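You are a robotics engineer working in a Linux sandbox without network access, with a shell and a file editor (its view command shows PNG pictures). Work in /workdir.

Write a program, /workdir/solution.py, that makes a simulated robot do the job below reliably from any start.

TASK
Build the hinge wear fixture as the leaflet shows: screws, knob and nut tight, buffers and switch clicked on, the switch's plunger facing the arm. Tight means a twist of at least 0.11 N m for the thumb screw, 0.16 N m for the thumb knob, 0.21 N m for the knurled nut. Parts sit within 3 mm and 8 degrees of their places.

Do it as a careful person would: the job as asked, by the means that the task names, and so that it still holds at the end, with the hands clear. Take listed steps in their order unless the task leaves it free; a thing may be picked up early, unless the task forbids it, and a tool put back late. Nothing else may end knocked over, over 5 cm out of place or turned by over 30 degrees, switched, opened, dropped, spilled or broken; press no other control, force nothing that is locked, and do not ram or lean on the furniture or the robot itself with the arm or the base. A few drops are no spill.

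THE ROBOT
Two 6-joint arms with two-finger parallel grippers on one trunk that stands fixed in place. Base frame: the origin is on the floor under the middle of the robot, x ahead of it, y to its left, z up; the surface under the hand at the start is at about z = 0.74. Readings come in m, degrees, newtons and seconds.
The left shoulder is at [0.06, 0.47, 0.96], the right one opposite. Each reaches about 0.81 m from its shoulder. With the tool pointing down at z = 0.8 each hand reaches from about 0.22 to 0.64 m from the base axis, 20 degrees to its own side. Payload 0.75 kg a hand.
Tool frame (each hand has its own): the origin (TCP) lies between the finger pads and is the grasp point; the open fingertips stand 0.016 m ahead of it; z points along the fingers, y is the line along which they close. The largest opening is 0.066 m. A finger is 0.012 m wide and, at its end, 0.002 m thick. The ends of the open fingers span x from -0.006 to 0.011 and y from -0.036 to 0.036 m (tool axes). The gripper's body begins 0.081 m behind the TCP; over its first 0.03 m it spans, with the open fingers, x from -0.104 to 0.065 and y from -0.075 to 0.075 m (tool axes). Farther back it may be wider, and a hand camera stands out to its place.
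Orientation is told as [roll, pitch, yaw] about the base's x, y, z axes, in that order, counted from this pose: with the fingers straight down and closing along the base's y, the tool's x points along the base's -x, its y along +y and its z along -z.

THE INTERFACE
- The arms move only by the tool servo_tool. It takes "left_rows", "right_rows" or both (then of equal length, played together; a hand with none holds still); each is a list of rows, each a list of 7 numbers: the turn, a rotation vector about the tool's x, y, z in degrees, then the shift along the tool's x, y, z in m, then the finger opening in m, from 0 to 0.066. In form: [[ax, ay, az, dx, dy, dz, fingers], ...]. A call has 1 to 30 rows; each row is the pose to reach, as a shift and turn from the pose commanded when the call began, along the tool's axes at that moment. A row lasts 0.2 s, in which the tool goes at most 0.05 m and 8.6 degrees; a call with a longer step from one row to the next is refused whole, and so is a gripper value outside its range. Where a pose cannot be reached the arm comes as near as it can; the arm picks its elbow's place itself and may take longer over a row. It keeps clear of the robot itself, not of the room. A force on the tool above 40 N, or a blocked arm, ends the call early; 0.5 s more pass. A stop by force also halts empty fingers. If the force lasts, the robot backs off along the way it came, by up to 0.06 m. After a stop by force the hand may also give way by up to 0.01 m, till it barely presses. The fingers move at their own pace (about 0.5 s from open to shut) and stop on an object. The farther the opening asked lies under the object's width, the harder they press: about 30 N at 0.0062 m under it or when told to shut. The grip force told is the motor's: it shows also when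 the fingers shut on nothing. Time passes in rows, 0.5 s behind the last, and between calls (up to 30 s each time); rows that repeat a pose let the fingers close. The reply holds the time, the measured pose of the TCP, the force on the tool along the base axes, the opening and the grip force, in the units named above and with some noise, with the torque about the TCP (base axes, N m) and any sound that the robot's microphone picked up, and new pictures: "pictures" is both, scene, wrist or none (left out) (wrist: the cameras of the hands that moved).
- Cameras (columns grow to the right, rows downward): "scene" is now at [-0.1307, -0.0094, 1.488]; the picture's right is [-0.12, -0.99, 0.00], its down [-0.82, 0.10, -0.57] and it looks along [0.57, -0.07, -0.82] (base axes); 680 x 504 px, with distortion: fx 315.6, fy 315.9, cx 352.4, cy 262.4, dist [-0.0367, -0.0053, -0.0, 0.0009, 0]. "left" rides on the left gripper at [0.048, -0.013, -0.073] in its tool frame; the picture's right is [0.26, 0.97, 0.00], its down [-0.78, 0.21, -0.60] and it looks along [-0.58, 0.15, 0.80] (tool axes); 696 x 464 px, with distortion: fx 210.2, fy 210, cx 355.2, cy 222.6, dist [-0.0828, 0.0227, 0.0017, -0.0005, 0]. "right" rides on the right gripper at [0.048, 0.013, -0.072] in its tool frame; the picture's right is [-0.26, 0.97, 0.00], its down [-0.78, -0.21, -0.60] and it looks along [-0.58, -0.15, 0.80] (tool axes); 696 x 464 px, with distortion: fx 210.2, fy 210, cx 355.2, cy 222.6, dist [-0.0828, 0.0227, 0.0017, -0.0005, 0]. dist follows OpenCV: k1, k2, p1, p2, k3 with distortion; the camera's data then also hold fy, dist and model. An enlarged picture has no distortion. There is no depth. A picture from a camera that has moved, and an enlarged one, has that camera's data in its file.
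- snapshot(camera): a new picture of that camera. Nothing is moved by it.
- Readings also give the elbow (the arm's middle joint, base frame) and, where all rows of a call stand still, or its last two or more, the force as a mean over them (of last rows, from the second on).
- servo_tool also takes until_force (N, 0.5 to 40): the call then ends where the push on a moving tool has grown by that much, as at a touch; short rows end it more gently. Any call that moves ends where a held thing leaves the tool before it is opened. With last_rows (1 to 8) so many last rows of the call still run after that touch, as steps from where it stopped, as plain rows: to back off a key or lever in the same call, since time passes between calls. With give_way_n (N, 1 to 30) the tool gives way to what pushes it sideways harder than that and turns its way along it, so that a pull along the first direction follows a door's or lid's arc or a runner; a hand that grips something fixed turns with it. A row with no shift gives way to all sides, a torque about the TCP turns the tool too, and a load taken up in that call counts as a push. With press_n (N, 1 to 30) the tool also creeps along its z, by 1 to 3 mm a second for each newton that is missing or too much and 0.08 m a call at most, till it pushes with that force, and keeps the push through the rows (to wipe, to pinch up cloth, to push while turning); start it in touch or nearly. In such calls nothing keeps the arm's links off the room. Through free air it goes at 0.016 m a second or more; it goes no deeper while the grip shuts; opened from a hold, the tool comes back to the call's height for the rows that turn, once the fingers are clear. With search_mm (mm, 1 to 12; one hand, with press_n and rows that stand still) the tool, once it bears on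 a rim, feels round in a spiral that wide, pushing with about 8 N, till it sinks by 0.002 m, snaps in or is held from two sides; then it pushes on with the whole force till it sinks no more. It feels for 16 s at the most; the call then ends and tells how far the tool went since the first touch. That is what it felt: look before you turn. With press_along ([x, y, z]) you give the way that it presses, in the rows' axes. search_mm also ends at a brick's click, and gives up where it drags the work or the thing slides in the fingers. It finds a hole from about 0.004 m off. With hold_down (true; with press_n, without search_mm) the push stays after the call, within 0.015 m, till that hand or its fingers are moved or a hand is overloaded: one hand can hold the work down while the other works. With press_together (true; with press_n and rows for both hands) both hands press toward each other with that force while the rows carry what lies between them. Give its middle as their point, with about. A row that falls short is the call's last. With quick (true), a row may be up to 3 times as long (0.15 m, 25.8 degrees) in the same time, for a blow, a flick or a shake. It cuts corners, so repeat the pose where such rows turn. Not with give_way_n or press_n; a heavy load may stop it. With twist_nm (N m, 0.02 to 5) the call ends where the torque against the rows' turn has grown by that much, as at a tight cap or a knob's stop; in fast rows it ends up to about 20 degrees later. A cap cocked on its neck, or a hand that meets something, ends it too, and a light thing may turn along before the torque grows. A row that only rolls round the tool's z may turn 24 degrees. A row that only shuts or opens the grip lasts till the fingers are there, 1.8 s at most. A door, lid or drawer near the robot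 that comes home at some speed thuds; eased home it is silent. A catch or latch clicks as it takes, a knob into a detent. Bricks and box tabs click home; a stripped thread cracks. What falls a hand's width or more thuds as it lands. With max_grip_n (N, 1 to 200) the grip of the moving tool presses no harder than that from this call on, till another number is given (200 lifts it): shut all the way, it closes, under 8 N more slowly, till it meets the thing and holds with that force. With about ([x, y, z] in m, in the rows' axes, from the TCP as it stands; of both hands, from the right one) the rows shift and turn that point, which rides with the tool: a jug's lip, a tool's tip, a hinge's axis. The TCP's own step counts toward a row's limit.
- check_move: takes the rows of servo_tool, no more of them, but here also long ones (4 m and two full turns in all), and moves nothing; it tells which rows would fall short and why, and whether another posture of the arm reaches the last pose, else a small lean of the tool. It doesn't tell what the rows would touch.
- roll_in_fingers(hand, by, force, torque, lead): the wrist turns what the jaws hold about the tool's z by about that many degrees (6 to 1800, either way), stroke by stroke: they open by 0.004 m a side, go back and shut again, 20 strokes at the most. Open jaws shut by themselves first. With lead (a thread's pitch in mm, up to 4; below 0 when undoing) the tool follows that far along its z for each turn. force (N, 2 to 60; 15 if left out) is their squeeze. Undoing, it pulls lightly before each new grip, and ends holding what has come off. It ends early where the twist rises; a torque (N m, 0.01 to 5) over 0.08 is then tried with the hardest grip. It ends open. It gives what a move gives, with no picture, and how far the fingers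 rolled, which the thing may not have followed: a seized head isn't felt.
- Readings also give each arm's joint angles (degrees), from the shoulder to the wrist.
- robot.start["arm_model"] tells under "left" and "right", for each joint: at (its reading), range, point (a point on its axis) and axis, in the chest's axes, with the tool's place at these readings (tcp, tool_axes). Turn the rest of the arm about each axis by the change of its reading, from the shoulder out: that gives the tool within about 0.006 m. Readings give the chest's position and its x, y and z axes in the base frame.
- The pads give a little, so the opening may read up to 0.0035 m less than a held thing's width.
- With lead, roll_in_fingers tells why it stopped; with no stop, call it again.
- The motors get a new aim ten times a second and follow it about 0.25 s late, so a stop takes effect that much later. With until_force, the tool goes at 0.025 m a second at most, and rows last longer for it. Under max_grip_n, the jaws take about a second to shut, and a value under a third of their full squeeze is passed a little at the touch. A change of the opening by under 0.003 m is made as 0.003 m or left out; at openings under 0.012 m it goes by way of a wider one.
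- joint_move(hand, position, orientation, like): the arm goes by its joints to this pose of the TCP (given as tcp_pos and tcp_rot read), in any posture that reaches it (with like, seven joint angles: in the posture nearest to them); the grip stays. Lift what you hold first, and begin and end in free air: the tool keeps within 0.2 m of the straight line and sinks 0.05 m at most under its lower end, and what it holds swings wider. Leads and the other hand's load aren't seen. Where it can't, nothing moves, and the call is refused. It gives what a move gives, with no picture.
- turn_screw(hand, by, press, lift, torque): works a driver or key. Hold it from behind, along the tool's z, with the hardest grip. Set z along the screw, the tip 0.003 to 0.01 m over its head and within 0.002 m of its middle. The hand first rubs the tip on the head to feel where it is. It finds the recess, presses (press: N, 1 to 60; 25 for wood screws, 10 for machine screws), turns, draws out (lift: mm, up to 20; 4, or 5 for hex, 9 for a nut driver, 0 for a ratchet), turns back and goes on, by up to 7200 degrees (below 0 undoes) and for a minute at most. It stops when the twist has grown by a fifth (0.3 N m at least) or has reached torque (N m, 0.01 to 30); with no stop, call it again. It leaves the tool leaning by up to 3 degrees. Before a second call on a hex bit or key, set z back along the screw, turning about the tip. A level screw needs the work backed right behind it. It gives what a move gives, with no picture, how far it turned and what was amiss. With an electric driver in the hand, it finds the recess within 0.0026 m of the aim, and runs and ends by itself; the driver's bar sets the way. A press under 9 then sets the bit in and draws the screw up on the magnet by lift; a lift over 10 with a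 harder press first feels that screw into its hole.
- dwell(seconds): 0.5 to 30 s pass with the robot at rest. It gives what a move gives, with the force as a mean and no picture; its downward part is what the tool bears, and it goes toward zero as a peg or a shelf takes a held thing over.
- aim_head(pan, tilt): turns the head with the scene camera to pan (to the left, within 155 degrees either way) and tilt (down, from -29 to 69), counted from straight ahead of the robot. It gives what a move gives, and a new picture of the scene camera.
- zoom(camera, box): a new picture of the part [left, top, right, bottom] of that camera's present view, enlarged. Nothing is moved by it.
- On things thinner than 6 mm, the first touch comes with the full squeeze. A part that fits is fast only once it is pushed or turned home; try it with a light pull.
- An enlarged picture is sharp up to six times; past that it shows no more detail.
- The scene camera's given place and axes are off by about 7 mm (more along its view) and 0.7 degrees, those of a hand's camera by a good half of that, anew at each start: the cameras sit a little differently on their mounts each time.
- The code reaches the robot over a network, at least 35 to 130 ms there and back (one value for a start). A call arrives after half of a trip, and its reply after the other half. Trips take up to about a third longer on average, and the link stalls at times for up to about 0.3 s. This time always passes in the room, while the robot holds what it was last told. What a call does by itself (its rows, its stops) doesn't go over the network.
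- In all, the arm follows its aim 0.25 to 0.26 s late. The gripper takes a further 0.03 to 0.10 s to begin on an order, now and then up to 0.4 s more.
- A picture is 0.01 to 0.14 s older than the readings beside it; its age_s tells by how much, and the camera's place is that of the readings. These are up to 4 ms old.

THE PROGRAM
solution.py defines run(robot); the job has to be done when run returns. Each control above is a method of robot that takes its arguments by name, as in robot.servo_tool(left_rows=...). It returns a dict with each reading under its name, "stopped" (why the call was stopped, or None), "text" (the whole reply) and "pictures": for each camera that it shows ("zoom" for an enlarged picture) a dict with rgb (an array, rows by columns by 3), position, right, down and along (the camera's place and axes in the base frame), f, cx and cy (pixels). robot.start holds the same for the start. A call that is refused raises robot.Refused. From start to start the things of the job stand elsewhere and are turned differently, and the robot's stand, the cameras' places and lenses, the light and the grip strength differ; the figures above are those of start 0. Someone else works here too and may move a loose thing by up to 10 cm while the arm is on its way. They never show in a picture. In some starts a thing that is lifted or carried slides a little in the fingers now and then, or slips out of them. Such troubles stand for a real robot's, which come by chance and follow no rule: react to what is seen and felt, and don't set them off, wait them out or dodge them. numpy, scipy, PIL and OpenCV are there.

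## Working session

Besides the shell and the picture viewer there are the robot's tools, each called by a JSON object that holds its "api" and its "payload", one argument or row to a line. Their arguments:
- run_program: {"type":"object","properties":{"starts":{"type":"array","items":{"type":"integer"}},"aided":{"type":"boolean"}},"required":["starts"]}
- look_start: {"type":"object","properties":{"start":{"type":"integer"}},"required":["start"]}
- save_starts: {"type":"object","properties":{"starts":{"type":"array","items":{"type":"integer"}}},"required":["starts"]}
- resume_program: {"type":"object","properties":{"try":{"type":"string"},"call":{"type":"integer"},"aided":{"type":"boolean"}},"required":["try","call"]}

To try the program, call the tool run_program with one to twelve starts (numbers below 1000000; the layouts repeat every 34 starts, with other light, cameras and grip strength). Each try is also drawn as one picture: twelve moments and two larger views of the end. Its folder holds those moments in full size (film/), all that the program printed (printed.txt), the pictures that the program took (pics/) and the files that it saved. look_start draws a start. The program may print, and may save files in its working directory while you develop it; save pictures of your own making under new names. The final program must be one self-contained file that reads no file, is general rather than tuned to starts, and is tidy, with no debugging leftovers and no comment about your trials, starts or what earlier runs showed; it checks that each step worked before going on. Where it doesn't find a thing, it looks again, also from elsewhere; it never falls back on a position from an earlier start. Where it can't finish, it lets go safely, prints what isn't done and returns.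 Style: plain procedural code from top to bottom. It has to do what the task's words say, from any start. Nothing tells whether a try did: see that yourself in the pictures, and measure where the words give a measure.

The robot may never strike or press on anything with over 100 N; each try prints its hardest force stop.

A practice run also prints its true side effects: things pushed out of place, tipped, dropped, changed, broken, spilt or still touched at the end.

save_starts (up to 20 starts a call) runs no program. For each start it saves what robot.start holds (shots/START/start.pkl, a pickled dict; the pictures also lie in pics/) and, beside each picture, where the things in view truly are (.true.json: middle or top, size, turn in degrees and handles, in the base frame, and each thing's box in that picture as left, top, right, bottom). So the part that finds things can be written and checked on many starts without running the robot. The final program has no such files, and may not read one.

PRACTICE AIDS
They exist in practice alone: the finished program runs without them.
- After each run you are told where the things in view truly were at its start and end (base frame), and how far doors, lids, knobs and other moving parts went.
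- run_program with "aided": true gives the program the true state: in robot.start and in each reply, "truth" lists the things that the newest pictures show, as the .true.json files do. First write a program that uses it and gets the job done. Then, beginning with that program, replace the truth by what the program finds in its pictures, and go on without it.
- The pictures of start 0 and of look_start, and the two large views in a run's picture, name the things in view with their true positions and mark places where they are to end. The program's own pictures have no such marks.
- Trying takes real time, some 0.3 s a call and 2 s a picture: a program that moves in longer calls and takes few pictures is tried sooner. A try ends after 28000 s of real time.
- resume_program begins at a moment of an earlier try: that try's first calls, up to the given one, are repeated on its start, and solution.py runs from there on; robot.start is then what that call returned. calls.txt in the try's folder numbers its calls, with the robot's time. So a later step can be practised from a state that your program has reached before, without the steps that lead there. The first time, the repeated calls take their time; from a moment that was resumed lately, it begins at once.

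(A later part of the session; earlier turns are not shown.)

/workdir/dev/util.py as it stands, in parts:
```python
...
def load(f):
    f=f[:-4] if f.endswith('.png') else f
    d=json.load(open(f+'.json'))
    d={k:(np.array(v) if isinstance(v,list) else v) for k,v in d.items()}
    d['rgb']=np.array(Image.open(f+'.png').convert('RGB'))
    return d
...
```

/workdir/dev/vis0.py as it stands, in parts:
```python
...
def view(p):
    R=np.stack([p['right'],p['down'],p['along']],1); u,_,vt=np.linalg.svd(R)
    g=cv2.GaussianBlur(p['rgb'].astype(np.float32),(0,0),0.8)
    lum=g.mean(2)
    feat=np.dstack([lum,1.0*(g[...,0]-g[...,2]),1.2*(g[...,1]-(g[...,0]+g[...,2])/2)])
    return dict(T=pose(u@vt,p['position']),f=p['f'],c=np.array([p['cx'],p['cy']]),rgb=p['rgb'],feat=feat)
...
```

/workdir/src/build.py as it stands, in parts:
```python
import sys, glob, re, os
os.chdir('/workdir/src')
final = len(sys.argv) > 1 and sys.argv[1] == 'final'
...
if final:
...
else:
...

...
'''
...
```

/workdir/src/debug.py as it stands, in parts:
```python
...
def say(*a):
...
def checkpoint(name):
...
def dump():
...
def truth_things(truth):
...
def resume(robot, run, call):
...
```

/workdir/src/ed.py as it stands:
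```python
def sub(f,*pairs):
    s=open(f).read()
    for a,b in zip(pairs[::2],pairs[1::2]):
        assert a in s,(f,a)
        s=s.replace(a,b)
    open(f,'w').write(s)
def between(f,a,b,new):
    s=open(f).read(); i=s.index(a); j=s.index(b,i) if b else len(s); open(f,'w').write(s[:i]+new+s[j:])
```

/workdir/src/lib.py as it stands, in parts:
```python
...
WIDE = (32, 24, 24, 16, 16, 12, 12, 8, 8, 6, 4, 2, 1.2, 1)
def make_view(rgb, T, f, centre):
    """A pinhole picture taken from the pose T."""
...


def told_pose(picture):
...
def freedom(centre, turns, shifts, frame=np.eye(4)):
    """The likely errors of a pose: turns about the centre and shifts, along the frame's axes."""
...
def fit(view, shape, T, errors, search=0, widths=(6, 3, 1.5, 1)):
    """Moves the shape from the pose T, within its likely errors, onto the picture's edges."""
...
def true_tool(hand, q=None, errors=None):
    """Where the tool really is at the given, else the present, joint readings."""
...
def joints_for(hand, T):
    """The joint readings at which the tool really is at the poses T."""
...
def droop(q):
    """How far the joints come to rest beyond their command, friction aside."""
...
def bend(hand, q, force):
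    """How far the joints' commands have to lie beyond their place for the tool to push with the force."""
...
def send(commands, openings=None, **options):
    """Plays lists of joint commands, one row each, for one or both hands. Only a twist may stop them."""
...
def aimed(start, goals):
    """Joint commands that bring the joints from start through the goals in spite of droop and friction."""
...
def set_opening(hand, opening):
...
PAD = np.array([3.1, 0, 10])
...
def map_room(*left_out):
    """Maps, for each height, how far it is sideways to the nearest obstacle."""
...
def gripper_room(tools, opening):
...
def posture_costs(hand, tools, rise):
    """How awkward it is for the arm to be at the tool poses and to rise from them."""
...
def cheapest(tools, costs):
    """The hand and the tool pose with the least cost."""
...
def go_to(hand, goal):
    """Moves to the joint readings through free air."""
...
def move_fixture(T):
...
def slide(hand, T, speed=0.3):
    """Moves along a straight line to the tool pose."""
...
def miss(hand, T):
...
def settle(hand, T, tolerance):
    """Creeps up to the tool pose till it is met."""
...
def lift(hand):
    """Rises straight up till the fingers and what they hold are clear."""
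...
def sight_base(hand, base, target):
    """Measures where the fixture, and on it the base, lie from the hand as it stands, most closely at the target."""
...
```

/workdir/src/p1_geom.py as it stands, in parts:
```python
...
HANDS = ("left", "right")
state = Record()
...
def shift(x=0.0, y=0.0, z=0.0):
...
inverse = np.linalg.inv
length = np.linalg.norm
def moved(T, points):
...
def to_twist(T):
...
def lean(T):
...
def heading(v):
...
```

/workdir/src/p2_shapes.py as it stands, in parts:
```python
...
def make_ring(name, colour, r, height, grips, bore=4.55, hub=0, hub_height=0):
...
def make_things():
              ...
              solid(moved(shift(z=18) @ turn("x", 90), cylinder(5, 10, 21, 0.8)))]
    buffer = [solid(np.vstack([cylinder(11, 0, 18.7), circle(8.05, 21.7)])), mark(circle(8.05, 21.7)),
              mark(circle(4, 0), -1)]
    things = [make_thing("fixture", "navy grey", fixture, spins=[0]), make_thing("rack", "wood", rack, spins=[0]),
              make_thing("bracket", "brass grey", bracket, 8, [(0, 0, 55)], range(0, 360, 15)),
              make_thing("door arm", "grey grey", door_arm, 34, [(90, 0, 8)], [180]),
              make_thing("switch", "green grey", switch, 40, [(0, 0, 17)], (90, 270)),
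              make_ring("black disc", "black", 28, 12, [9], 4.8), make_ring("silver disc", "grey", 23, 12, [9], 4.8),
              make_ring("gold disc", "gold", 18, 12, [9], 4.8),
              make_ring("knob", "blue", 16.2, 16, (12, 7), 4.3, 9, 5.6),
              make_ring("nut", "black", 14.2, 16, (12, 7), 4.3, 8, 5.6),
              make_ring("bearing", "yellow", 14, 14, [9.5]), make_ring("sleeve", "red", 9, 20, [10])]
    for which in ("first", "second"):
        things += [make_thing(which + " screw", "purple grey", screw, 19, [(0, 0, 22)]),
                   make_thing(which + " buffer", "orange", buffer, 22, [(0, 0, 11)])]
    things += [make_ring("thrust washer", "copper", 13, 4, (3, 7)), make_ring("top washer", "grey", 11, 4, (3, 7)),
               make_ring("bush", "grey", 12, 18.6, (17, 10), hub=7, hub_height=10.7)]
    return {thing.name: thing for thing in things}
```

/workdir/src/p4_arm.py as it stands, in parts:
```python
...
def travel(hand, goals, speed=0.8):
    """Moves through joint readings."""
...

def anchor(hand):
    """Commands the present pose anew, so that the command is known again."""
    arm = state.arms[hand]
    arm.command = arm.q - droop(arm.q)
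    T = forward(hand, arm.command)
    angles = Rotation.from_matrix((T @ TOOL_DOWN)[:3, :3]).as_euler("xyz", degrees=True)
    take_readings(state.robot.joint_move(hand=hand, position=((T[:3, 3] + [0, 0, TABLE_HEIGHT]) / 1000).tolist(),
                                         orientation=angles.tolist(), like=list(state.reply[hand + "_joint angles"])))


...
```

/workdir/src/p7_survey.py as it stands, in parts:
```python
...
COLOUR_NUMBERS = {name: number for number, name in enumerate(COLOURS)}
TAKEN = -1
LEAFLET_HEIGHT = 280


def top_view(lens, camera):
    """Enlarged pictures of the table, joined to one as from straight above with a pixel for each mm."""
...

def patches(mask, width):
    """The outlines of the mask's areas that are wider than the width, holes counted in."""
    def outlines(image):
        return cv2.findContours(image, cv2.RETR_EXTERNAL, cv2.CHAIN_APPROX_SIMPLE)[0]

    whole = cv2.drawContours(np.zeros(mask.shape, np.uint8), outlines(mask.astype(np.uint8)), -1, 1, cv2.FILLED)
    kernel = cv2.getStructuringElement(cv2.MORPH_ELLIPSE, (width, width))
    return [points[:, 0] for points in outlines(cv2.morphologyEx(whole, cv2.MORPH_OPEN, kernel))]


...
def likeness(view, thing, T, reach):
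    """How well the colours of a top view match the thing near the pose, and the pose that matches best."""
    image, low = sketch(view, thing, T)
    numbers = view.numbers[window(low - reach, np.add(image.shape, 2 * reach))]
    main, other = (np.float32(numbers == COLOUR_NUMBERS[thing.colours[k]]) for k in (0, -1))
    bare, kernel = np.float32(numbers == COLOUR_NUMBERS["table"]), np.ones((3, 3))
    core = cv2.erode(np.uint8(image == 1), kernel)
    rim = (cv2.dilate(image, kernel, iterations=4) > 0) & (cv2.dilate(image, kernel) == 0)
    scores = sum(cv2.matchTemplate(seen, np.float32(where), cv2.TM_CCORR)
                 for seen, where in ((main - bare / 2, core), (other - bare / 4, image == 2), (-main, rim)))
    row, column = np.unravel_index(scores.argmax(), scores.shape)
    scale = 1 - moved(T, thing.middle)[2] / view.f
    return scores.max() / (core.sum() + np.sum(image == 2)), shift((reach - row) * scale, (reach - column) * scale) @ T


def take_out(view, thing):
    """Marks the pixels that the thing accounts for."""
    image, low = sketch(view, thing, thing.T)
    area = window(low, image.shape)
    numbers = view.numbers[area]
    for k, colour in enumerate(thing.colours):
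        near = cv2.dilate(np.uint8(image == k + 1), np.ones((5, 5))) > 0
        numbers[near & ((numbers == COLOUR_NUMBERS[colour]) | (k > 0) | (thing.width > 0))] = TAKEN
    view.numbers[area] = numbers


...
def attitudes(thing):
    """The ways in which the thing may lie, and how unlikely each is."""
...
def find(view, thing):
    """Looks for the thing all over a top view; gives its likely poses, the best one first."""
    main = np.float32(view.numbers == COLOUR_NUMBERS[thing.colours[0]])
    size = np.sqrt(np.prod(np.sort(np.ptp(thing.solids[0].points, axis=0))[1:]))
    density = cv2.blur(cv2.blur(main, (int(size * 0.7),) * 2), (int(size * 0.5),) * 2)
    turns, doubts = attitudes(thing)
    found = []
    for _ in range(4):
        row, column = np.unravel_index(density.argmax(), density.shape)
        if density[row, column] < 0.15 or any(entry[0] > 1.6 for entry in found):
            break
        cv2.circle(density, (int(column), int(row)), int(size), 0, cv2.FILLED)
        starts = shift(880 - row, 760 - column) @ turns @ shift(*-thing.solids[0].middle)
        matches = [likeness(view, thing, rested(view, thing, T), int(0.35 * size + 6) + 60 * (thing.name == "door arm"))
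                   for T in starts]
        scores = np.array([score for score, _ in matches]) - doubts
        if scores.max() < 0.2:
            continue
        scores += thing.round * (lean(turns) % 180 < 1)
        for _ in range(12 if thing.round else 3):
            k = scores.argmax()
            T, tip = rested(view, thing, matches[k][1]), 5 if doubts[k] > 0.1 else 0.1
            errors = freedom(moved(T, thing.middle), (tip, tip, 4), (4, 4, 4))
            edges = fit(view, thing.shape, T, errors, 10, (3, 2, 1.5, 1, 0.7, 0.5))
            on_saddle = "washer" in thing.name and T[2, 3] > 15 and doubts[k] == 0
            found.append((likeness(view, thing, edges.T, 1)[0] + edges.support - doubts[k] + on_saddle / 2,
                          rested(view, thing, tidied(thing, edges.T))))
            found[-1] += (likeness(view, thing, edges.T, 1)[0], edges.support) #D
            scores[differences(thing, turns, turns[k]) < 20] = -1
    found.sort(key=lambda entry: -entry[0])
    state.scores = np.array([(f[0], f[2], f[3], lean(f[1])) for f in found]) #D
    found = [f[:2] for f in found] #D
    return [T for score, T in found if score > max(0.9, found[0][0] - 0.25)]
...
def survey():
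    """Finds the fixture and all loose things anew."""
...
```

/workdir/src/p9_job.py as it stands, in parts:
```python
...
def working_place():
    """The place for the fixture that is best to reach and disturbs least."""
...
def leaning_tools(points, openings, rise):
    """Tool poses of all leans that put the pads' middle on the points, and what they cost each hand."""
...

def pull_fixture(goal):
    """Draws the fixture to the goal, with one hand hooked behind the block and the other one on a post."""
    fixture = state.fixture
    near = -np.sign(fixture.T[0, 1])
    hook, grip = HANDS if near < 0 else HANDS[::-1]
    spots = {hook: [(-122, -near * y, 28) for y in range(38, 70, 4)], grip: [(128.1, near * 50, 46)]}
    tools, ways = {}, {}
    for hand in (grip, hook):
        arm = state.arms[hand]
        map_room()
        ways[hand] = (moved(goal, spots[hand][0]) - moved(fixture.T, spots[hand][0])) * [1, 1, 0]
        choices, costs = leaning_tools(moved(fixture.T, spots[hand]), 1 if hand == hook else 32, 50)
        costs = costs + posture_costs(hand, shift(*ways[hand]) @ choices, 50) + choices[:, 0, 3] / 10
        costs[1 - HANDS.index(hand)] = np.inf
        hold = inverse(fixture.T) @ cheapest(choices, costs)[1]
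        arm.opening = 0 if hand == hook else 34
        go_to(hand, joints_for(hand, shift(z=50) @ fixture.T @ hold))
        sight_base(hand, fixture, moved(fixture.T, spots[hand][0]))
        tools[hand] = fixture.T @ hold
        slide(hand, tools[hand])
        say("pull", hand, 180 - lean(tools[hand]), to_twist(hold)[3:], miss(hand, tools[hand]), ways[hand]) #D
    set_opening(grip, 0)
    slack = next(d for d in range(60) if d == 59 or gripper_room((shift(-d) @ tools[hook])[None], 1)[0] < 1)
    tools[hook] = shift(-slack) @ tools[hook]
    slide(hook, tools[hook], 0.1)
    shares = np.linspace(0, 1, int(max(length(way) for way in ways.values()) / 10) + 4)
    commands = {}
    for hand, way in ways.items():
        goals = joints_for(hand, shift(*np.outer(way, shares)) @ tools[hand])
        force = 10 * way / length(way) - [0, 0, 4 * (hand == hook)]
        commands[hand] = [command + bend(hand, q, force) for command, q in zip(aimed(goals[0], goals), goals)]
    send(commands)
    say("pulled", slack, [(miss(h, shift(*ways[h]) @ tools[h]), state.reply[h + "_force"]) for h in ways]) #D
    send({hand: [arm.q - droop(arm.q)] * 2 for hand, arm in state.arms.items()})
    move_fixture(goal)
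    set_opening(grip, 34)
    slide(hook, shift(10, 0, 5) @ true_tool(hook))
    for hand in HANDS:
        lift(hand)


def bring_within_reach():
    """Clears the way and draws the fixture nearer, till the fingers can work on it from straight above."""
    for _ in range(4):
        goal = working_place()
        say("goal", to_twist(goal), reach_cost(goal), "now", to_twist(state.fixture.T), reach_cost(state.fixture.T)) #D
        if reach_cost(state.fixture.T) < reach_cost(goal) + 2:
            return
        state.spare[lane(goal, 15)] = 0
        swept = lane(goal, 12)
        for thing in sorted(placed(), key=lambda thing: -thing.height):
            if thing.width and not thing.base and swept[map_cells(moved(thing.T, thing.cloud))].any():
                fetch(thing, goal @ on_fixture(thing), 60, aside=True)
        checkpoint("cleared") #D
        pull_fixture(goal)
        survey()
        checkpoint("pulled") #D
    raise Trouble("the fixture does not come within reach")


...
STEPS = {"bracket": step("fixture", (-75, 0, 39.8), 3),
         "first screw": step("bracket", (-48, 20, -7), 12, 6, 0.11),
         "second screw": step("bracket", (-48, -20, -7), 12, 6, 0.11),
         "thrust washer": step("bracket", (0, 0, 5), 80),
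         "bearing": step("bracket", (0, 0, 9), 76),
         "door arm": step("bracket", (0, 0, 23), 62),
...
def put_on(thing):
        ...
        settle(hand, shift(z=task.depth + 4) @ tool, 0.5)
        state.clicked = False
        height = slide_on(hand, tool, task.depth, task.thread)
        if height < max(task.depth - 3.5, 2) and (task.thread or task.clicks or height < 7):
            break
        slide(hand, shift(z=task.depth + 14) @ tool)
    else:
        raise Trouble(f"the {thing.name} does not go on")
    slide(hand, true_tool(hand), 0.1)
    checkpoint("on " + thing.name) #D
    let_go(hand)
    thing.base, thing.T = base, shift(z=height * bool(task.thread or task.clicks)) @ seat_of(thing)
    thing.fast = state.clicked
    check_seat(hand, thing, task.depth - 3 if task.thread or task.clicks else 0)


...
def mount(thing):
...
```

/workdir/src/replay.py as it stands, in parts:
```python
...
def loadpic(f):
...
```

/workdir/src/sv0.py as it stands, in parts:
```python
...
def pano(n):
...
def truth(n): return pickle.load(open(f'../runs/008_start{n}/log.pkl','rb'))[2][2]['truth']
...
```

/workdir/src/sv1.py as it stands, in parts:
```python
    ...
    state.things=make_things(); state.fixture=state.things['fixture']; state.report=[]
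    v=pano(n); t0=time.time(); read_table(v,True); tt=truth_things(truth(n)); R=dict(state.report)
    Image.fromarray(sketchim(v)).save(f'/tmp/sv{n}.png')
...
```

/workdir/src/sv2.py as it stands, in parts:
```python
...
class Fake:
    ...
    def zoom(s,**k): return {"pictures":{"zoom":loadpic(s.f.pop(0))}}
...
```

```bash
cd /workdir/src; python - <<'E'
from ed import *
sub('p2_shapes.py','make_ring("gold disc", "gold",','make_ring("gold disc", "gold/brass",','make_ring("bearing", "yellow",','make_ring("bearing", "yellow/gold",')
sub('p7_survey.py','''def patches(mask, width):''','''def coloured(numbers, colours):
    return np.isin(numbers, [COLOUR_NUMBERS[colour] for colour in colours.split("/")])


def patches(mask, width):''',
'''    main, other = (np.float32(numbers == COLOUR_NUMBERS[thing.colours[k]]) for k in (0, -1))
    bare, kernel = np.float32(numbers == COLOUR_NUMBERS["table"]), np.ones((3, 3))
''','''    main, other, bare = (np.float32(coloured(numbers, c)) for c in (thing.colours[0], thing.colours[-1], "table"))
    kernel = np.ones((3, 3))
''','((numbers == COLOUR_NUMBERS[colour]) | (k > 0)','(coloured(numbers, colour) | (k > 0)',
'np.float32(view.numbers == COLOUR_NUMBERS[thing.colours[0]])','np.float32(coloured(view.numbers, thing.colours[0]))')
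between('p9_job.py','def pull_fixture','def bring_within_reach','''def pull_fixture(goal):
    """Draws the fixture to the goal, with one hand hooked behind the block and the other one on a post."""
    fixture = state.fixture
    near = -np.sign(fixture.T[0, 1])
    hook, grip = HANDS if near < 0 else HANDS[::-1]
    spots = {hook: [(-122, -near * y, 27) for y in range(36, 60, 2)], grip: [(128.1, near * 50, 44)]}
    tools, ways = {}, {}
    for hand in (grip, hook):
        arm = state.arms[hand]
        map_room()
        ways[hand] = (moved(goal, spots[hand][0]) - moved(fixture.T, spots[hand][0])) * [1, 1, 0]
        choices, costs = leaning_tools(moved(fixture.T, spots[hand]), 1 if hand == hook else 32, 50)
        costs = costs + posture_costs(hand, shift(*ways[hand]) @ choices, 50)
        costs += (choices @ np.r_[PAD, 1])[:, 0] / 4 if hand == hook else 30 * (1 - abs(choices[:, 0, 1]))
        costs[1 - HANDS.index(hand)] = np.inf
        hold = inverse(fixture.T) @ cheapest(choices, costs)[1]
        arm.opening = 0 if hand == hook else 34
        go_to(hand, joints_for(hand, shift(z=50) @ fixture.T @ hold))
        sight_base(hand, fixture, moved(fixture.T, spots[hand][0]))
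        tools[hand] = fixture.T @ hold
        slide(hand, shift(z=10) @ tools[hand])
        settle(hand, tools[hand], 1.5)
        say("pull", hand, 180 - lean(tools[hand]), heading(tools[hand][:3, 2]), to_twist(hold)[3:], miss(hand, tools[hand]), ways[hand]) #D
    set_opening(grip, 0)
    slack = np.argmax(gripper_room(shift(-np.arange(40)) @ tools[hook], 1) < 1)
    tools[hook] = shift(-slack) @ tools[hook]
    slide(hook, tools[hook], 0.1)
    forces = {hand: np.array([-10.0, 0, -3 * (hand == hook)]) for hand in HANDS}
    ends = np.linspace(0, 1, int(max(length(way) for way in ways.values()) / 15) + 3)
    for share, end in zip(ends, np.r_[ends[1:], 1]):
        commands = {}
        for hand, way in ways.items():
            goals = joints_for(hand, shift(*np.outer(way, np.linspace(share, end, 5))) @ tools[hand])
            commands[hand] = [command + bend(hand, q, forces[hand]) for command, q in zip(aimed(goals[0], goals), goals)][1:]
        send(commands)
        for hand, way in ways.items():
            lag = miss(hand, shift(*way * end) @ tools[hand])
            forces[hand] = np.clip(forces[hand] - 0.6 * lag, (-26, -5, -10), (0, 5, 0))
            say("pulled", hand, slack, lag, forces[hand], state.reply[hand + "_force"]) #D
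    send({hand: [arm.q - droop(arm.q)] * 2 for hand, arm in state.arms.items()})
    move_fixture(goal)
    set_opening(grip, 34)
    slide(hook, shift(10, 0, 5) @ true_tool(hook))
    for hand in HANDS:
        lift(hand)


''')
E
cat > x10.py <<'E'
def experiment(robot):
    th = resume(robot, "023", 86)
    pull_fixture(working_place())
    survey()
    checkpoint("pulled")
    bring_within_reach()
    for name in list(STEPS):
        mount(state.things[name]); checkpoint("mounted " + name)
E
python build.py x10.py; python sv1.py 2>&1 | cut -c1-200
```

```text
0 time 18 offset [13.05  4.04  0.  ] missing []
     first screw [-0.42 -1.64  0.6 ] lean 76.0 90.0 [[1.57, 0.97, 0.77, 75.53], [1.57, 0.67, 0.9, 90.0]] [76, 90, 90, 90, 64, 90, 90, 90, 90, 90, 90]
     top washer [-53.7   -9.78  -7.14] lean 68.0 0.0 [[1.63, 0.88, 0.9, 68.47], [1.59, 0.85, 0.74, 0.0]] [68, 0, 64]
     bush [50.92  3.49 18.7 ] lean 90.0 0.0 [[1.07, 0.47, 0.65, 90.0], [0.9, 0.56, 0.5, 79.36]] [90, 79, 106]
1 time 15 offset [-8.91  1.16 -0.  ] missing []
2 time 18 offset [13.35 -4.59  0.  ] missing []
3 time 16 offset [10.84 16.62  0.  ] missing []
4 time 19 offset [-3.21 -9.77  0.  ] missing []
     bearing [-10.53  -9.06  -0.  ] lean 0.0 0.0 [[1.69, 0.98, 0.71, 0.0], [1.58, 0.99, 0.75, 50.32]] [0, 50, 74]
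     thrust washer [ 1.17 -1.35 -8.  ] lean 0.0 0.0 [[1.86, 0.86, 1.0, 0.0], [1.58, 0.82, 0.8, 90.0]] [0]
     top washer [ 1.57 -0.63 -8.  ] lean 0.0 0.0 [[1.67, 0.67, 1.0, 0.0], [1.56, 0.86, 0.74, 90.0]] [0, 90, 90]
5 time 21 offset [-8.08 -0.27  0.  ] missing []
     silver disc [-9.5  12.93 -0.  ] lean 0.0 0.0 [[1.52, 0.76, 0.76, 0.0], [1.13, 0.89, 0.41, 18.25]] [0]
7 time 18 offset [ 0.72 16.6   0.  ] missing []
8 time 17 offset [ 2.21 13.49  0.  ] missing []
12 time 17 offset [-15.15  -5.     0.  ] missing []
13 time 22 offset [-12.98   9.03   0.  ] missing []
17 time 19 offset [12.71 -7.82  0.  ] missing []
18 time 20 offset [5.35 2.7  0.  ] missing []
```

```bash
cd /workdir/src; python - <<'E'
from PIL import Image
a=Image.open('/tmp/sv0.png').crop((200,330,700,640)); b=Image.open('/tmp/sv4.png'); print(b.size)
W=Image.new('RGB',(1520,1050)); W.paste(a,(0,0)); W.paste(b,(0,310)); W.save('/tmp/m.png')
E
```

```text
(1520, 740)
```

View /tmp/m.png

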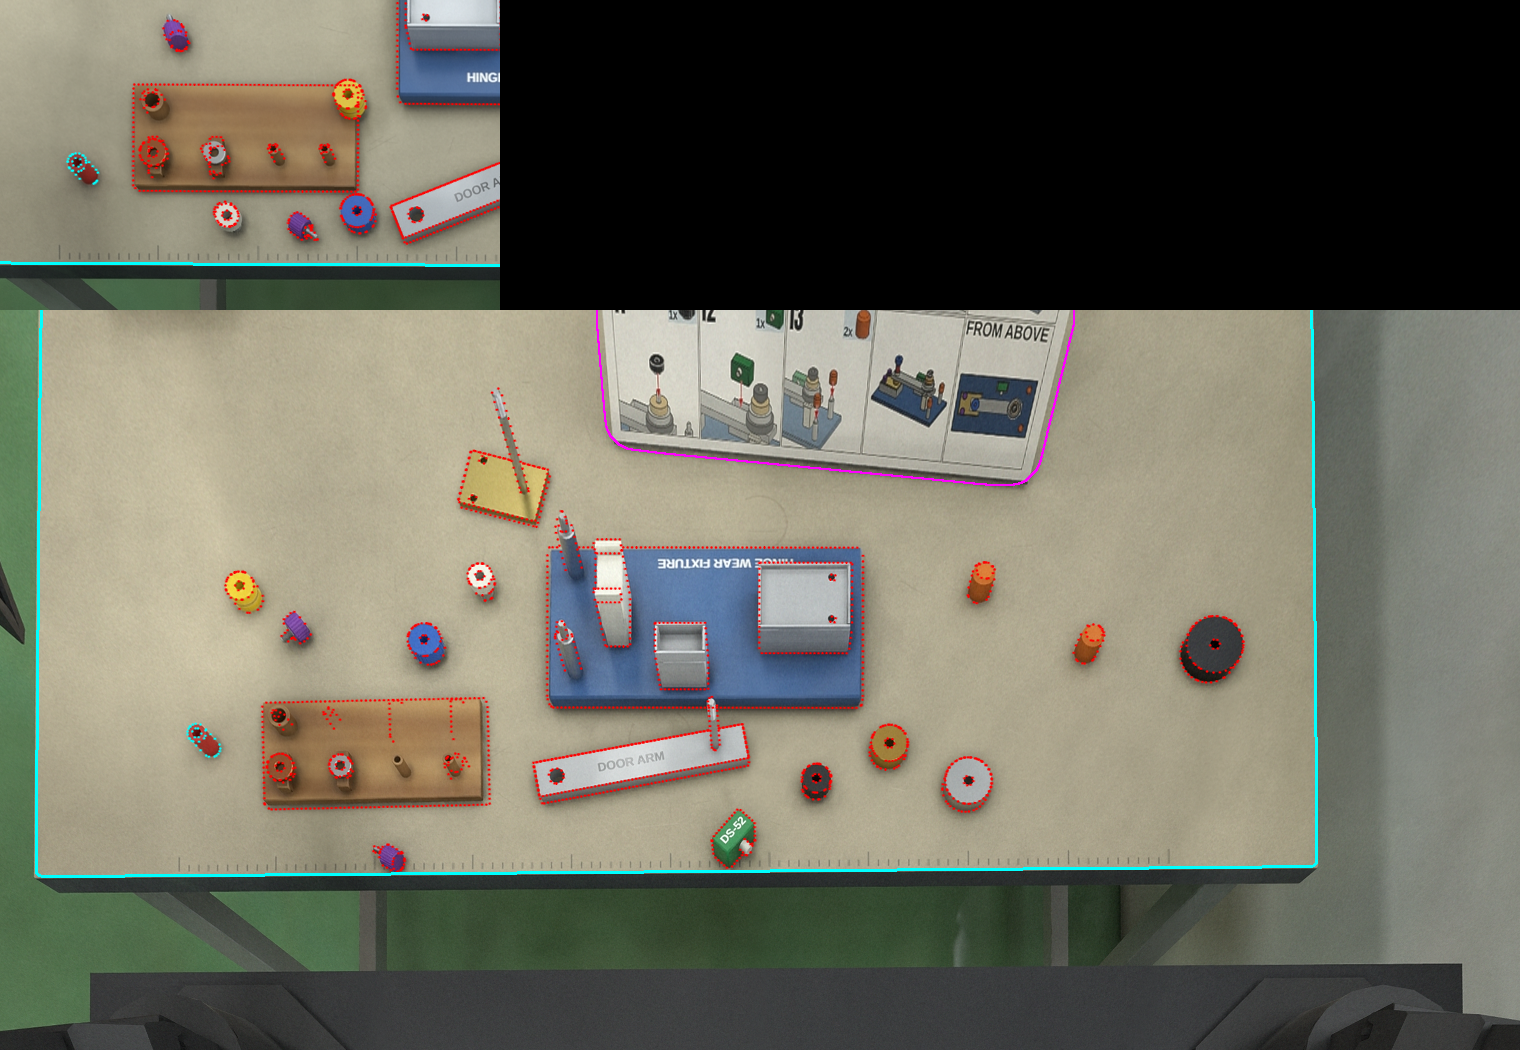

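```bash
cd /workdir/src; python - <<'E'
from ed import *
sub('p7_survey.py','''    turns, doubts = attitudes(thing)
    found = []
''','''    if "washer" in thing.name:
        density *= 1 + cv2.dilate(np.uint8(view.ground == SADDLE_HEIGHT), np.ones((31, 31)))
    turns, doubts = attitudes(thing)
    found = []
''','entry[0] > 1.6 for','entry[0] > 1.75 for','T[2, 3] > 15 and doubts','abs(T[2, 3] - SADDLE_HEIGHT) < 1 and doubts','LEAFLET_HEIGHT = 280\n','LEAFLET_HEIGHT = 280\nSADDLE_HEIGHT = 16\n',
 'range(12 if thing.round else 3)','range(12 if thing.round else 4)')
E
cat > sv3.py <<'E'
from sv2 import *
import sv0
for n in N:
    fs=sorted(glob.glob(f'../runs/008_start{n}/pics/*zoom.png')); state.things=make_things()
    v=pano(n); F=truth_things(truth(n))['fixture']; F[2,3]=0
    fx=state.things['fixture']; f=fit(v,fx.shape,F,freedom(v.T[:3,3],.7,7),30,WIDE[5:]); E=F@inverse(f.T)
    p=loadpic(fs[0]); state.robot=Fake(fs); s=loadpic(sorted(glob.glob(f'../runs/008_start{n}/pics/*scene.png'))[-1])
    v=top_view(make_view(s['rgb'],E@told_pose(p),s['f'],(s['cx'],s['cy'])),'scene')
    pickle.dump((v.rgb,v.T,v.f,v.centre),open(f'/workdir/dev/top{n}.pkl','wb')); print(n,f.support,to_twist(E))
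E
python - <<'E'
from ed import *
sub('/workdir/src/sv1.py','v=pano(n);',"v=make_view(*pickle.load(open(f'/workdir/dev/top{n}.pkl','rb')));")
E
python build.py x10.py; python sv3.py; (python sv1.py > /tmp/sv1.txt 2>&1 &)
```

```text
0 0.9663677130044843 [ -0.32   0.54   0.03 -18.45  -5.5   11.21]
1 0.9758454106280193 [ 0.45 -0.21 -0.6   3.92  4.15  1.29]
2 0.9858823529411764 [  0.2    0.53   0.34 -10.5    1.76   0.41]
3 0.9780701754385965 [ -0.75   0.37  -0.11  -1.86 -12.34  -9.22]
4 0.9619686800894854 [ 0.58 -0.44  0.3  -1.91  5.27  3.88]
5 0.9665924276169265 [-0.6  -0.1   0.51 -2.52 -3.84 11.81]
7 0.9711751662971175 [-0.24  0.15 -1.03  2.17 -5.02 -4.58]
8 0.9698375870069605 [ -0.68   0.18   0.25   2.41 -14.43  -2.4 ]
12 0.9615384615384616 [ 0.26 -0.34 -0.09  7.58  3.34  4.46]
13 0.9712918660287081 [-0.61 -0.4   0.04  5.11 -9.73  5.44]
17 0.9605263157894737 [ 0.07  0.72  0.25 -5.02  7.8  -4.08]
18 0.9743589743589743 [-0.31 -0.04  0.42 -8.03 -6.78  4.35]
```

{"api": "resume_program", "payload": {
  "try": "023_start0",
  "call": 86
}}

```text
start 0: the program ran to its end; ended at 180 s after 0 calls; force stops 0; side effects: none; picture: runs/024_start0/film.png
truly, at the start (base frame, m): hinge fixture middle [0.505, 0.0, 0.775], turned -90.0 degrees; pin bracket middle [0.723, 0.274, 0.782], turned 116.0 degrees; thrust washer middle [0.37, 0.395, 0.758], turned -90.0 degrees; thrust bearing middle [0.426, 0.203, 0.755], turned -131.0 degrees; door arm middle [0.347, 0.059, 0.772], turned -68.0 degrees; flanged bush middle [0.31, 0.323, 0.749], turned -44.0 degrees; spacer sleeve middle [0.36, 0.469, 0.75], turned 175.0 degrees; top washer middle [0.37, 0.335, 0.758], turned -90.0 degrees; black load disc middle [0.499, -0.228, 0.746], turned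 -46.0 degrees; silver load disc middle [0.471, -0.461, 0.746], turned -124.0 degrees; gold load disc middle [0.32, -0.371, 0.746], turned 136.0 degrees; thumb screw middle [0.498, 0.379, 0.749], turned 20.0 degrees; thumb screw middle [0.301, 0.249, 0.749], turned -125.0 degrees; thumb knob middle [0.316, 0.196, 0.748], turned 75.0 degrees; knurled nut middle [0.319, -0.123, 0.748], turned -90.0 degrees; count switch middle [0.444, -0.362, 0.753], turned 4.0 degrees
truly, at the end (base frame, m): hinge fixture middle [0.505, 0.0, 0.775], turned -90.0 degrees; pin bracket middle [0.723, 0.274, 0.782], turned 116.0 degrees; thrust washer middle [0.37, 0.395, 0.758], turned -90.0 degrees; thrust bearing middle [0.426, 0.203, 0.755], turned -131.0 degrees; door arm middle [0.335, 0.038, 0.772], turned -90.0 degrees; flanged bush middle [0.31, 0.323, 0.749], turned -44.0 degrees; spacer sleeve middle [0.36, 0.469, 0.75], turned 175.0 degrees; top washer middle [0.37, 0.335, 0.758], turned -90.0 degrees; black load disc middle [0.499, -0.228, 0.746], turned -46.0 degrees; silver load disc middle [0.471, -0.461, 0.746], turned -124.0 degrees; gold load disc middle [0.32, -0.371, 0.746], turned 136.0 degrees; thumb screw middle [0.498, 0.379, 0.749], turned 20.0 degrees; thumb screw middle [0.301, 0.249, 0.749], turned -125.0 degrees; thumb knob middle [0.316, 0.196, 0.748], turned 75.0 degrees; knurled nut middle [0.319, -0.123, 0.748], turned -90.0 degrees; count switch middle [0.444, -0.362, 0.753], turned 4.0 degrees
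Traceback (most recent call last):
  File "solution.py", line 1864, in run
    experiment(Counted(robot))
    ~~~~~~~~~~^^^^^^^^^^^^^^^^
  File "solution.py", line 1854, in experiment
    pull_fixture(working_place())
                 ~~~~~~~~~~~~~^^
  File "solution.py", line 1455, in working_place
    raise Trouble("there is no place for the fixture within reach")
<run_path>.Trouble: there is no place for the fixture within reach
```

```bash
cd /workdir/src; sed -i 's/pull_fixture(working_place())/pull_fixture(shift(470) @ turn("z", -90))/' x10.py; python build.py x10.py; cat /tmp/sv1.txt | cut -c1-200
```

```text
(no output)
```

{"api": "resume_program", "payload": {
  "try": "023_start0",
  "call": 86
}}

```text
start 0: the program ran to its end; ended at 214 s after 21 calls; force stops 0; side effects: hw base is still touched; picture: runs/025_start0/film.png
truly, at the start (base frame, m): hinge fixture middle [0.505, 0.0, 0.775], turned -90.0 degrees; pin bracket middle [0.723, 0.274, 0.782], turned 116.0 degrees; thrust washer middle [0.37, 0.395, 0.758], turned -90.0 degrees; thrust bearing middle [0.426, 0.203, 0.755], turned -131.0 degrees; door arm middle [0.347, 0.059, 0.772], turned -68.0 degrees; flanged bush middle [0.31, 0.323, 0.749], turned -44.0 degrees; spacer sleeve middle [0.36, 0.469, 0.75], turned 175.0 degrees; top washer middle [0.37, 0.335, 0.758], turned -90.0 degrees; black load disc middle [0.499, -0.228, 0.746], turned -46.0 degrees; silver load disc middle [0.471, -0.461, 0.746], turned -124.0 degrees; gold load disc middle [0.32, -0.371, 0.746], turned 136.0 degrees; thumb screw middle [0.498, 0.379, 0.749], turned 20.0 degrees; thumb screw middle [0.301, 0.249, 0.749], turned -125.0 degrees; thumb knob middle [0.316, 0.196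, 0.748], turned 75.0 degrees; knurled nut middle [0.319, -0.123, 0.748], turned -90.0 degrees; count switch middle [0.444, -0.362, 0.753], turned 4.0 degrees
truly, at the end (base frame, m): hinge fixture middle [0.468, -0.001, 0.775], turned -92.0 degrees; pin bracket middle [0.723, 0.274, 0.782], turned 116.0 degrees; thrust washer middle [0.37, 0.395, 0.758], turned -90.0 degrees; thrust bearing middle [0.426, 0.203, 0.755], turned -131.0 degrees; door arm middle [0.335, 0.038, 0.772], turned -90.0 degrees; flanged bush middle [0.31, 0.323, 0.749], turned -44.0 degrees; spacer sleeve middle [0.36, 0.469, 0.75], turned 175.0 degrees; top washer middle [0.37, 0.335, 0.758], turned -90.0 degrees; black load disc middle [0.499, -0.228, 0.746], turned -46.0 degrees; silver load disc middle [0.471, -0.461, 0.746], turned -124.0 degrees; gold load disc middle [0.32, -0.371, 0.746], turned 136.0 degrees; thumb screw middle [0.498, 0.379, 0.749], turned 20.0 degrees; thumb screw middle [0.301, 0.249, 0.749], turned -125.0 degrees; thumb knob middle [0.316, 0.196, 0.748], turned 75.0 degrees; knurled nut middle [0.319, -0.123, 0.748], turned -90.0 degrees; count switch middle [0.444, -0.362, 0.753], turned 4.0 degrees
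items()})
    ~~~~^^^^^^^^^^^^^^^^^^^^^^^^^^^^^^^^^^^^^^^^^^^^^^^^^^^^^^^^^^^^^^^^^^^^^^^^
  File "solution.py", line 493, in send
    reply = take_readings(state.robot.servo_tool(**rows, **options))
                          ~~~~~~~~~~~~~~~~~~~~~~^^^^^^^^^^^^^^^^^^^
  File "solution.py", line 1788, in call
    r = getattr(self.robot, name)(**k)
           ~~~~~~~~~~~~^^
Refused: row 1 steps farther than a row can; nothing moved
```

```bash
cd /workdir; grep -v calibration runs/025_start0/say.txt | cut -c1-260 | head -30;  cat /tmp/sv1.txt | cut -c1-200
```

```text
[89|7s] view 1 89 seat fixture 0.84/443
[89|7s] fixture [-0.25  0.26  0.03] [ 0.05 -0.03  0.05]
[90|8s] view 2 90 seat fixture 0.85/218
[90|8s] base [ 0.23 -0.04  0.13]
[92|10s] settle [2.05 0.83 1.14]
[93|11s] settle [1.67 0.55 0.75]
[94|11s] settle [ 0.87 -0.21  0.64]
[94|11s] pull right 0.059008751563339956 58.18431072574074 [131.2  -50.01  54.  ] [ 0.87 -0.21  0.64] [-40.47  -2.2    0.  ]
[96|17s] view 3 96 seat fixture 1.00/190
[96|17s] fixture [ 0.35 -0.42 -0.2 ] [ 0.01  0.05 -0.11]
[97|18s] view 4 97 seat fixture 0.88/277
[97|18s] base [ 0.24 -0.13 -0.25]
[99|20s] settle [-0.95  0.46 -1.2 ]
[99|20s] pull left 19.98690172791933 -90.24424642938732 [-122.52   52.01   37.46] [-0.95  0.46 -1.2 ] [-39.47  -2.77  -0.  ]
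[102|24s] pulled right 10 [2.58 1.33 0.13] [-11.55  -0.8   -0.08] [20.0, 8.6, -3.5]
[102|24s] pulled left 10 [ 3.39 -0.67  3.08] [-12.03   0.4   -4.85] [22.1, -7.3, -0.9]
[103|26s] pulled right 10 [-0.58  2.47 -0.  ] [-11.2   -2.27  -0.08] [19.8, 7.7, -3.7]
[103|26s] pulled left 10 [ 3.27 -1.35  5.41] [-14.     1.21  -8.09] [20.9, -4.5, 0.9]
[104|28s] pulled right 10 [-0.7   3.31  0.2 ] [-10.78  -4.26  -0.2 ] [18.9, 9.8, -4.5]
[104|28s] pulled left 10 [ 4.32 -0.67  5.19] [-16.59   1.62 -10.  ] [21.7, -5.4, 4.2]
[105|31s] pulled right 10 [ 0.52  2.73 -0.16] [-11.09  -5.    -0.11] [18.7, 11.0, -4.9]
[105|31s] pulled left 10 [ 4.56 -0.03  5.29] [-19.32   1.63 -10.  ] [20.1, -3.1, 8.2]
[106|32s] pulled right 10 [-0.46  2.73  0.54] [-10.82  -5.    -0.43] [11.8, 5.7, -0.1]
[106|32s] pulled left 10 [ 3.57 -0.34  5.59] [-21.47   1.84 -10.  ] [19.6, -0.9, 13.5]
[106|32s] Traceback (most recent call last):
  File "solution.py", line 1864, in run
    experiment(Counted(robot))
    ~~~~~~~~~~^^^^^^^^^^^^^^^^
  File "solution.py", line 1854, in experiment
    pull_fixture(shift(470) @ turn("z", -90))
```

```bash
cd /workdir/src; python - <<'E'
from ed import *
sub('p9_job.py','''            forces[hand] = np.clip(forces[hand] - 0.6 * lag, (-26, -5, -10), (0, 5, 0))
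''','''            forces[hand] = np.clip(forces[hand] - 0.6 * (lag - np.clip(lag, -3, 3)), (-26, -5, -10), (0, 5, 0))
''','''    send({hand: [arm.q - droop(arm.q)] * 2 for hand, arm in state.arms.items()})
''','''    for hand in HANDS:
        relax(hand)
''','''    slide(hand, true_tool(hand), 0.1)
''','''    relax(hand)
''')
sub('p4_arm.py','def anchor(hand):','''def relax(hand):
    """Stops pushing."""
    travel(hand, [state.arms[hand].q], 0.3)


def anchor(hand):''')
E
python build.py x10.py; setsid nohup python sv1.py > /tmp/sv1.txt 2>&1 &
```

```text
(no output)
```

{"api": "resume_program", "payload": {
  "try": "023_start0",
  "call": 86
}}

```text
start 0: the program ran to its end; ended at 567 s after 208 calls; force stops 0; side effects: hw screw0 is still touched; picture: runs/026_start0/film.png
truly, at the start (base frame, m): hinge fixture middle [0.505, 0.0, 0.775], turned -90.0 degrees; pin bracket middle [0.723, 0.274, 0.782], turned 116.0 degrees; thrust washer middle [0.37, 0.395, 0.758], turned -90.0 degrees; thrust bearing middle [0.426, 0.203, 0.755], turned -131.0 degrees; door arm middle [0.347, 0.059, 0.772], turned -68.0 degrees; flanged bush middle [0.31, 0.323, 0.749], turned -44.0 degrees; spacer sleeve middle [0.36, 0.469, 0.75], turned 175.0 degrees; top washer middle [0.37, 0.335, 0.758], turned -90.0 degrees; black load disc middle [0.499, -0.228, 0.746], turned -46.0 degrees; silver load disc middle [0.471, -0.461, 0.746], turned -124.0 degrees; gold load disc middle [0.32, -0.371, 0.746], turned 136.0 degrees; thumb screw middle [0.498, 0.379, 0.749], turned 20.0 degrees; thumb screw middle [0.301, 0.249, 0.749], turned -125.0 degrees; thumb knob middle [0.316, 0.196, 0.748], turned 75.0 degrees; knurled nut middle [0.319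, -0.123, 0.748], turned -90.0 degrees; count switch middle [0.444, -0.362, 0.753], turned 4.0 degrees
truly, at the end (base frame, m): hinge fixture middle [0.467, 0.002, 0.775], turned -92.0 degrees; pin bracket middle [0.47, 0.098, 0.822], turned -92.0 degrees; thrust washer middle [0.37, 0.395, 0.758], turned -90.0 degrees; thrust bearing middle [0.426, 0.203, 0.755], turned -131.0 degrees; door arm middle [0.335, 0.038, 0.772], turned -90.0 degrees; flanged bush middle [0.31, 0.323, 0.749], turned -44.0 degrees; spacer sleeve middle [0.36, 0.469, 0.75], turned 175.0 degrees; top washer middle [0.37, 0.335, 0.758], turned -90.0 degrees; black load disc middle [0.499, -0.228, 0.746], turned -46.0 degrees; silver load disc middle [0.471, -0.461, 0.746], turned -124.0 degrees; gold load disc middle [0.32, -0.371, 0.746], turned 136.0 degrees; thumb screw middle [0.492, 0.124, 0.787], turned -2.0 degrees; thumb screw middle [0.301, 0.249, 0.749], turned -125.0 degrees; thumb knob middle [0.316, 0.196, 0.748], turned 75.0 degrees; knurled nut middle [0.319, -0.123, 0.748], turned -90.0 degrees; count switch middle [0.444, -0.362, 0.753], turned 4.0 degrees
s[name]); checkpoint("mounted " + name)
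    ~~~~~^^^^^^^^^^^^^^^^^^^^
  File "solution.py", line 1737, in mount
    tighten(thing)
    ~~~~~~~^^^^^^^
  File "solution.py", line 1683, in tighten
    twist = roll(last - first, twist_nm=1.2 * task.twist)
  File "solution.py", line 1671, in roll
    reply = send({hand: rows + rows[-1:]}, **options)
  File "solution.py", line 502, in send
    raise Trouble(f"the arm was stopped: {reply['stopped']}")
<run_path>.Trouble: the arm was stopped: stopped in row 7 (left hand): the torque grew by the amount asked; the commanded pose is now the measured one
```

```bash
cd /workdir; tail -n +22 runs/026_start0/say.txt | cut -c1-220 | grep -v -E "^ |settle";  cat /tmp/sv1.txt | cut -c1-200
```

```text
[104|31s] pulled left 10 [ 5.71 -0.19  5.67] [-15.54   0.    -8.91] [20.0, -2.7, 10.2]
[121|75s] view 5 table; missing [] weak [] odd []
[121|75s] checkpoint pulled 121
[121|75s] goal [  0.   0. -90. 470.   0.   0.] 0.16195349604689552 now [ -0.    -0.   -92.23 472.57   3.04   0.  ] 0.2606235999165183
[121|77s] route bracket left [600.95 311.     0.  ] tilt 30.0 30.0 grip [ 0.  0. 55.] costs [0.59 0.56 6.35]
[123|94s] view 6 123 spot bracket 0.89/551
[123|94s] spot [0.14 0.71 0.1 ] [ 0.   -0.   -0.06] at [726.22 276.94  42.6 ] 0.0
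[125|96s] view 7 125 spot bracket 0.97/565
[125|96s] spot [ 0.82  0.13 -0.02] [ 0.   -0.   -0.01] at [727.03 277.07  42.58] 0.0
[131|104s] view 8 131 hold bracket 0.99/477
[131|104s] hold gap 7.2 turn [ 0.08 -1.25  0.32] shift [ 0.07 -0.11  0.32]
[133|108s] view 9 133 hold bracket 0.99/483
[133|108s] hold gap 7.2 turn [-0.26 -0.05 -0.09] shift [ 0.13 -0.21  0.02]
[137|113s] touch down [ 1.24 -1.15 -0.16]
[139|116s] route bracket left final tilt 0.0 0.0 grip [ 0.  0. 55.] costs [0.   0.03 0.  ]
[141|120s] view 10 141 spot bracket 0.93/512
[141|120s] spot [ 0.48 -0.24 -0.32] [-0.   -0.    0.24] at [621.72 298.53  42.18] 0.0
[143|122s] view 11 143 spot bracket 0.88/622
[143|122s] spot [-0.26  0.39  0.19] [ 0.   -0.   -0.03] at [621.47 298.91  42.37] 0.0
[149|129s] view 12 149 hold bracket 0.85/455
[149|129s] hold gap 7.2 turn [-0.1  -0.77  0.06] shift [ 0.6  -0.24  0.24]
[149|129s] checkpoint fetched bracket 149
[153|142s] view 13 153 hold bracket 0.93/464
[153|142s] hold gap 7.2 turn [-0.5  -0.85 -0.07] shift [ 0.91 -0.18 -0.18]
[154|143s] view 14 154 seat fixture 0.97/417
[154|143s] fixture [ 0.16 -0.05  0.31] [-0.03  0.09 -0.07]
[155|144s] view 15 155 seat fixture 0.98/103
[155|144s] base [ 0.18 -0.13  0.  ]
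[162|152s]   down 2 [ 0.12 -0.14  0.28] [1.2, 0.5, 3.4]
[163|153s]   down -3 [ 1.49 -0.12 -0.05] [-2.2, 1.7, 8.9]
[164|155s] checkpoint on bracket 164
[168|160s] view 16 168 check bracket 0.95/626
[168|160s] check bracket [-0.23 -0.68  0.33  0.97  0.83  1.36]
[168|160s] checkpoint put bracket 168
[168|160s] checkpoint mounted bracket 168
[168|160s] route first screw left final tilt 30.0 60.0 grip [ 0.  0. 22.] costs [2.29 2.96 0.  ]
[171|166s] view 17 171 spot first screw 0.93/259
[171|166s] spot [ 0.61  1.34 -0.78] [ 0.02 -0.09  4.27] at [502.21 381.51   9.22] 90.0
[173|168s] view 18 173 spot first screw 0.83/231
[173|168s] spot [0.14 0.17 0.  ] [ 0.03 -0.08  0.19] at [502.35 381.69   9.22] 90.0
[182|178s]   slipped? 0.71 0.71
[182|178s] view 19 182 hold first screw 0.71/168
[182|178s] hold gap 17.5 turn [0.04 0.5  0.36] shift [-0.13 -0.04  0.15]
[182|178s] checkpoint fetched first screw 182
[185|186s]   slipped? 0.66 0.66
[185|186s] view 20 185 hold first screw 0.66/172
[185|186s] hold gap 17.5 turn [ 0.01  0.8  -0.19] shift [ 0.24  0.   -0.17]
[186|188s] view 21 186 seat fixture 1.00/212
[186|188s] fixture [-0.12 -0.06  0.17] [-0.1  -0.09 -0.07]
[187|189s] view 22 187 seat bracket 0.96/311
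[187|189s] base [1.02 0.57 0.64]
[194|199s]   down 9 [ 1.77 -1.22 11.27] [-1.7, 1.0, 6.1]
[195|200s]   down 8 [ 1.84 -0.98 11.44] [-10.7, 2.8, 9.2]
[196|202s]   down 3 [ 2.12 -1.41 11.12] [-11.1, 5.8, 12.8]
[199|208s]   slipped? 0.63 0.63
[199|208s] view 23 199 hold first screw 0.63/174
[199|208s] hold gap 17.5 turn [-0.    0.04 -0.05] shift [ 0.02  0.03 -0.05]
[200|209s] view 24 200 seat fixture 0.99/220
[200|209s] fixture [-0.17 -0.19 -0.14] [-0.05 -0.05 -0.04]
[201|210s] view 25 201 seat bracket 0.97/345
[201|210s] base [0.11 0.12 0.3 ]
[208|220s]   down 9 [ 2.42 -0.58 11.12] [-14.6, 5.5, 8.9]
[209|222s]   down 8 [ 2.14 -0.85 11.31] [-11.9, 4.3, 4.5]
[210|224s]   down 3 [ 2.57 -0.73 11.1 ] [-8.4, 4.0, 12.0]
[213|229s]   slipped? 0.61 0.62
[213|229s] view 26 213 hold first screw 0.61/174
[213|229s] hold gap 17.5 turn [ 0.02 -0.01 -0.03] shift [ 0.03 -0.01 -0.06]
[214|231s] view 27 214 seat fixture 0.99/221
[214|231s] fixture [ 0.01  0.16 -0.  ] [-0.   -0.03  0.03]
[215|232s] view 28 215 seat bracket 0.96/322
[215|232s] base [ 0.09 -0.15 -0.04]
[222|241s]   down 9 [-0.11 -0.38  5.36] [-11.7, 3.6, 2.9]
[223|243s]   down 8 [ 0.5  -0.35  7.51] [12.1, -5.3, -8.2]
[224|246s]   down 3 [ 1.49 -1.14  5.28] [-15.9, 6.4, 8.5]
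[225|247s] checkpoint on first screw 225
[229|252s] view 29 229 check first screw 0.66/199
[229|252s] check first screw [0.19 0.12 0.09 1.08 0.3  4.26]
[229|252s] checkpoint put first screw 229
[229|253s] tighten left -150 -55 5.2844379884696195
[231|256s] view 30 231 spot first screw 0.65/199
[231|256s] spot [ 0.03 -0.71 -0.78] [0.18 0.08 0.  ] at [498.71 124.71  52.49] 0.0
[238|267s] stroke 95 0.004 [-2.76  1.44  5.21] [0.07, 0.19, 0.03]
[240|273s] stroke 190 -0.016 [-2.83  1.44  3.33] [0.03, 0.09, 0.05]
[242|279s] stroke 285 0.002 [-2.84  1.69  2.95] [0.09, 0.17, 0.01]
[244|287s] stroke 380 0.027 [-2.65  1.94  2.84] [-0.16, -0.17, 0.06]
[246|295s] stroke 475 0.028 [-3.24  1.87  2.7 ] [0.03, -0.08, 0.08]
[248|302s] stroke 570 -0.001 [-3.67  1.83  1.64] [0.27, 0.24, 0.06]
[250|310s] stroke 665 0.011 [-4.33  1.76  2.67] [-0.04, 0.2, 0.09]
[252|316s] stroke 760 -0.004 [-4.47  1.81  2.39] [-0.01, 0.14, 0.06]
[254|322s] stroke 855 0.047 [-4.29  1.75  3.2 ] [-0.21, 0.12, 0.03]
[256|329s] stroke 950 -0.045 [-4.26  1.73  3.21] [-0.1, -0.25, 0.01]
[263|340s] stroke 1045 -0.028 [-4.03  1.62  1.38] [0.1, 0.08, 0.03]
[265|346s] stroke 1140 -0.003 [-4.01  1.66  1.22] [0.0, -0.05, 0.04]
[267|352s] stroke 1235 -0.028 [-3.71  1.93  1.1 ] [0.28, 0.24, 0.04]
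[269|359s] stroke 1330 -0.009 [-3.89  2.18  0.33] [0.2, 0.2, 0.03]
[271|365s] stroke 1425 0.02 [-4.26  2.01  0.11] [-0.01, -0.06, -0.01]
[273|371s] stroke 1520 -0.0 [-4.05  2.15 -0.02] [0.24, 0.26, 0.06]
[275|377s] stroke 1615 -0.019 [-4.53  1.83  0.55] [-0.06, -0.31, -0.01]
[277|383s] stroke 1710 0.019 [-4.03  2.12  0.41] [0.17, 0.12, 0.05]
[279|388s] stroke 1805 0.011 [-4.12  2.    0.47] [-0.14, -0.23, 0.04]
[281|394s] stroke 1900 0.004 [-4.13  2.06  0.67] [0.0, -0.18, 0.05]
[287|404s] stroke 1995 0.018 [-4.66  1.81  0.47] [0.04, 0.24, 0.08]
[289|410s] stroke 2090 -0.029 [-5.3   1.64  0.46] [0.04, 0.21, 0.02]
[291|417s] stroke 2185 0.003 [-4.72  2.58 -0.95] [-0.08, -0.2, 0.06]
[293|422s] STOPPED stopped in row 7 (left hand): the torque grew by the amount asked; the commanded pose is now the measured one
[293|422s] TEXT stopped in row 7 (left hand): the torque grew by the amount asked; the commanded pose is now the measured one
[294|423s] Traceback (most recent call last):
<run_path>.Trouble: the arm was stopped: stopped in row 7 (left hand): the torque grew by the amount asked; the commanded pose is now the measured one

[294|423s] end
0 time 20 offset [-0.28 -0.3   0.  ] missing []
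1 time 23 offset [-0.04  0.81  0.  ] missing []
2 time 21 offset [-0.33 -0.57  0.  ] missing []
3 time 24 offset [-0.02  0.76  0.  ] missing []
4 time 21 offset [-1.25 -0.58  0.  ] missing []
5 time 23 offset [-0.62  0.22  0.  ] missing []
7 time 22 offset [1.23 1.05 0.  ] missing []
8 time 24 offset [-1.01 -0.7   0.  ] missing []
12 time 26 offset [-1.  -0.5  0. ] missing []
13 time 23 offset [-0.45  0.35  0.  ] missing []
17 time 23 offset [-0.39  0.15  0.  ] missing []
18 time 26 offset [-0.47 -0.33  0.  ] missing []
```

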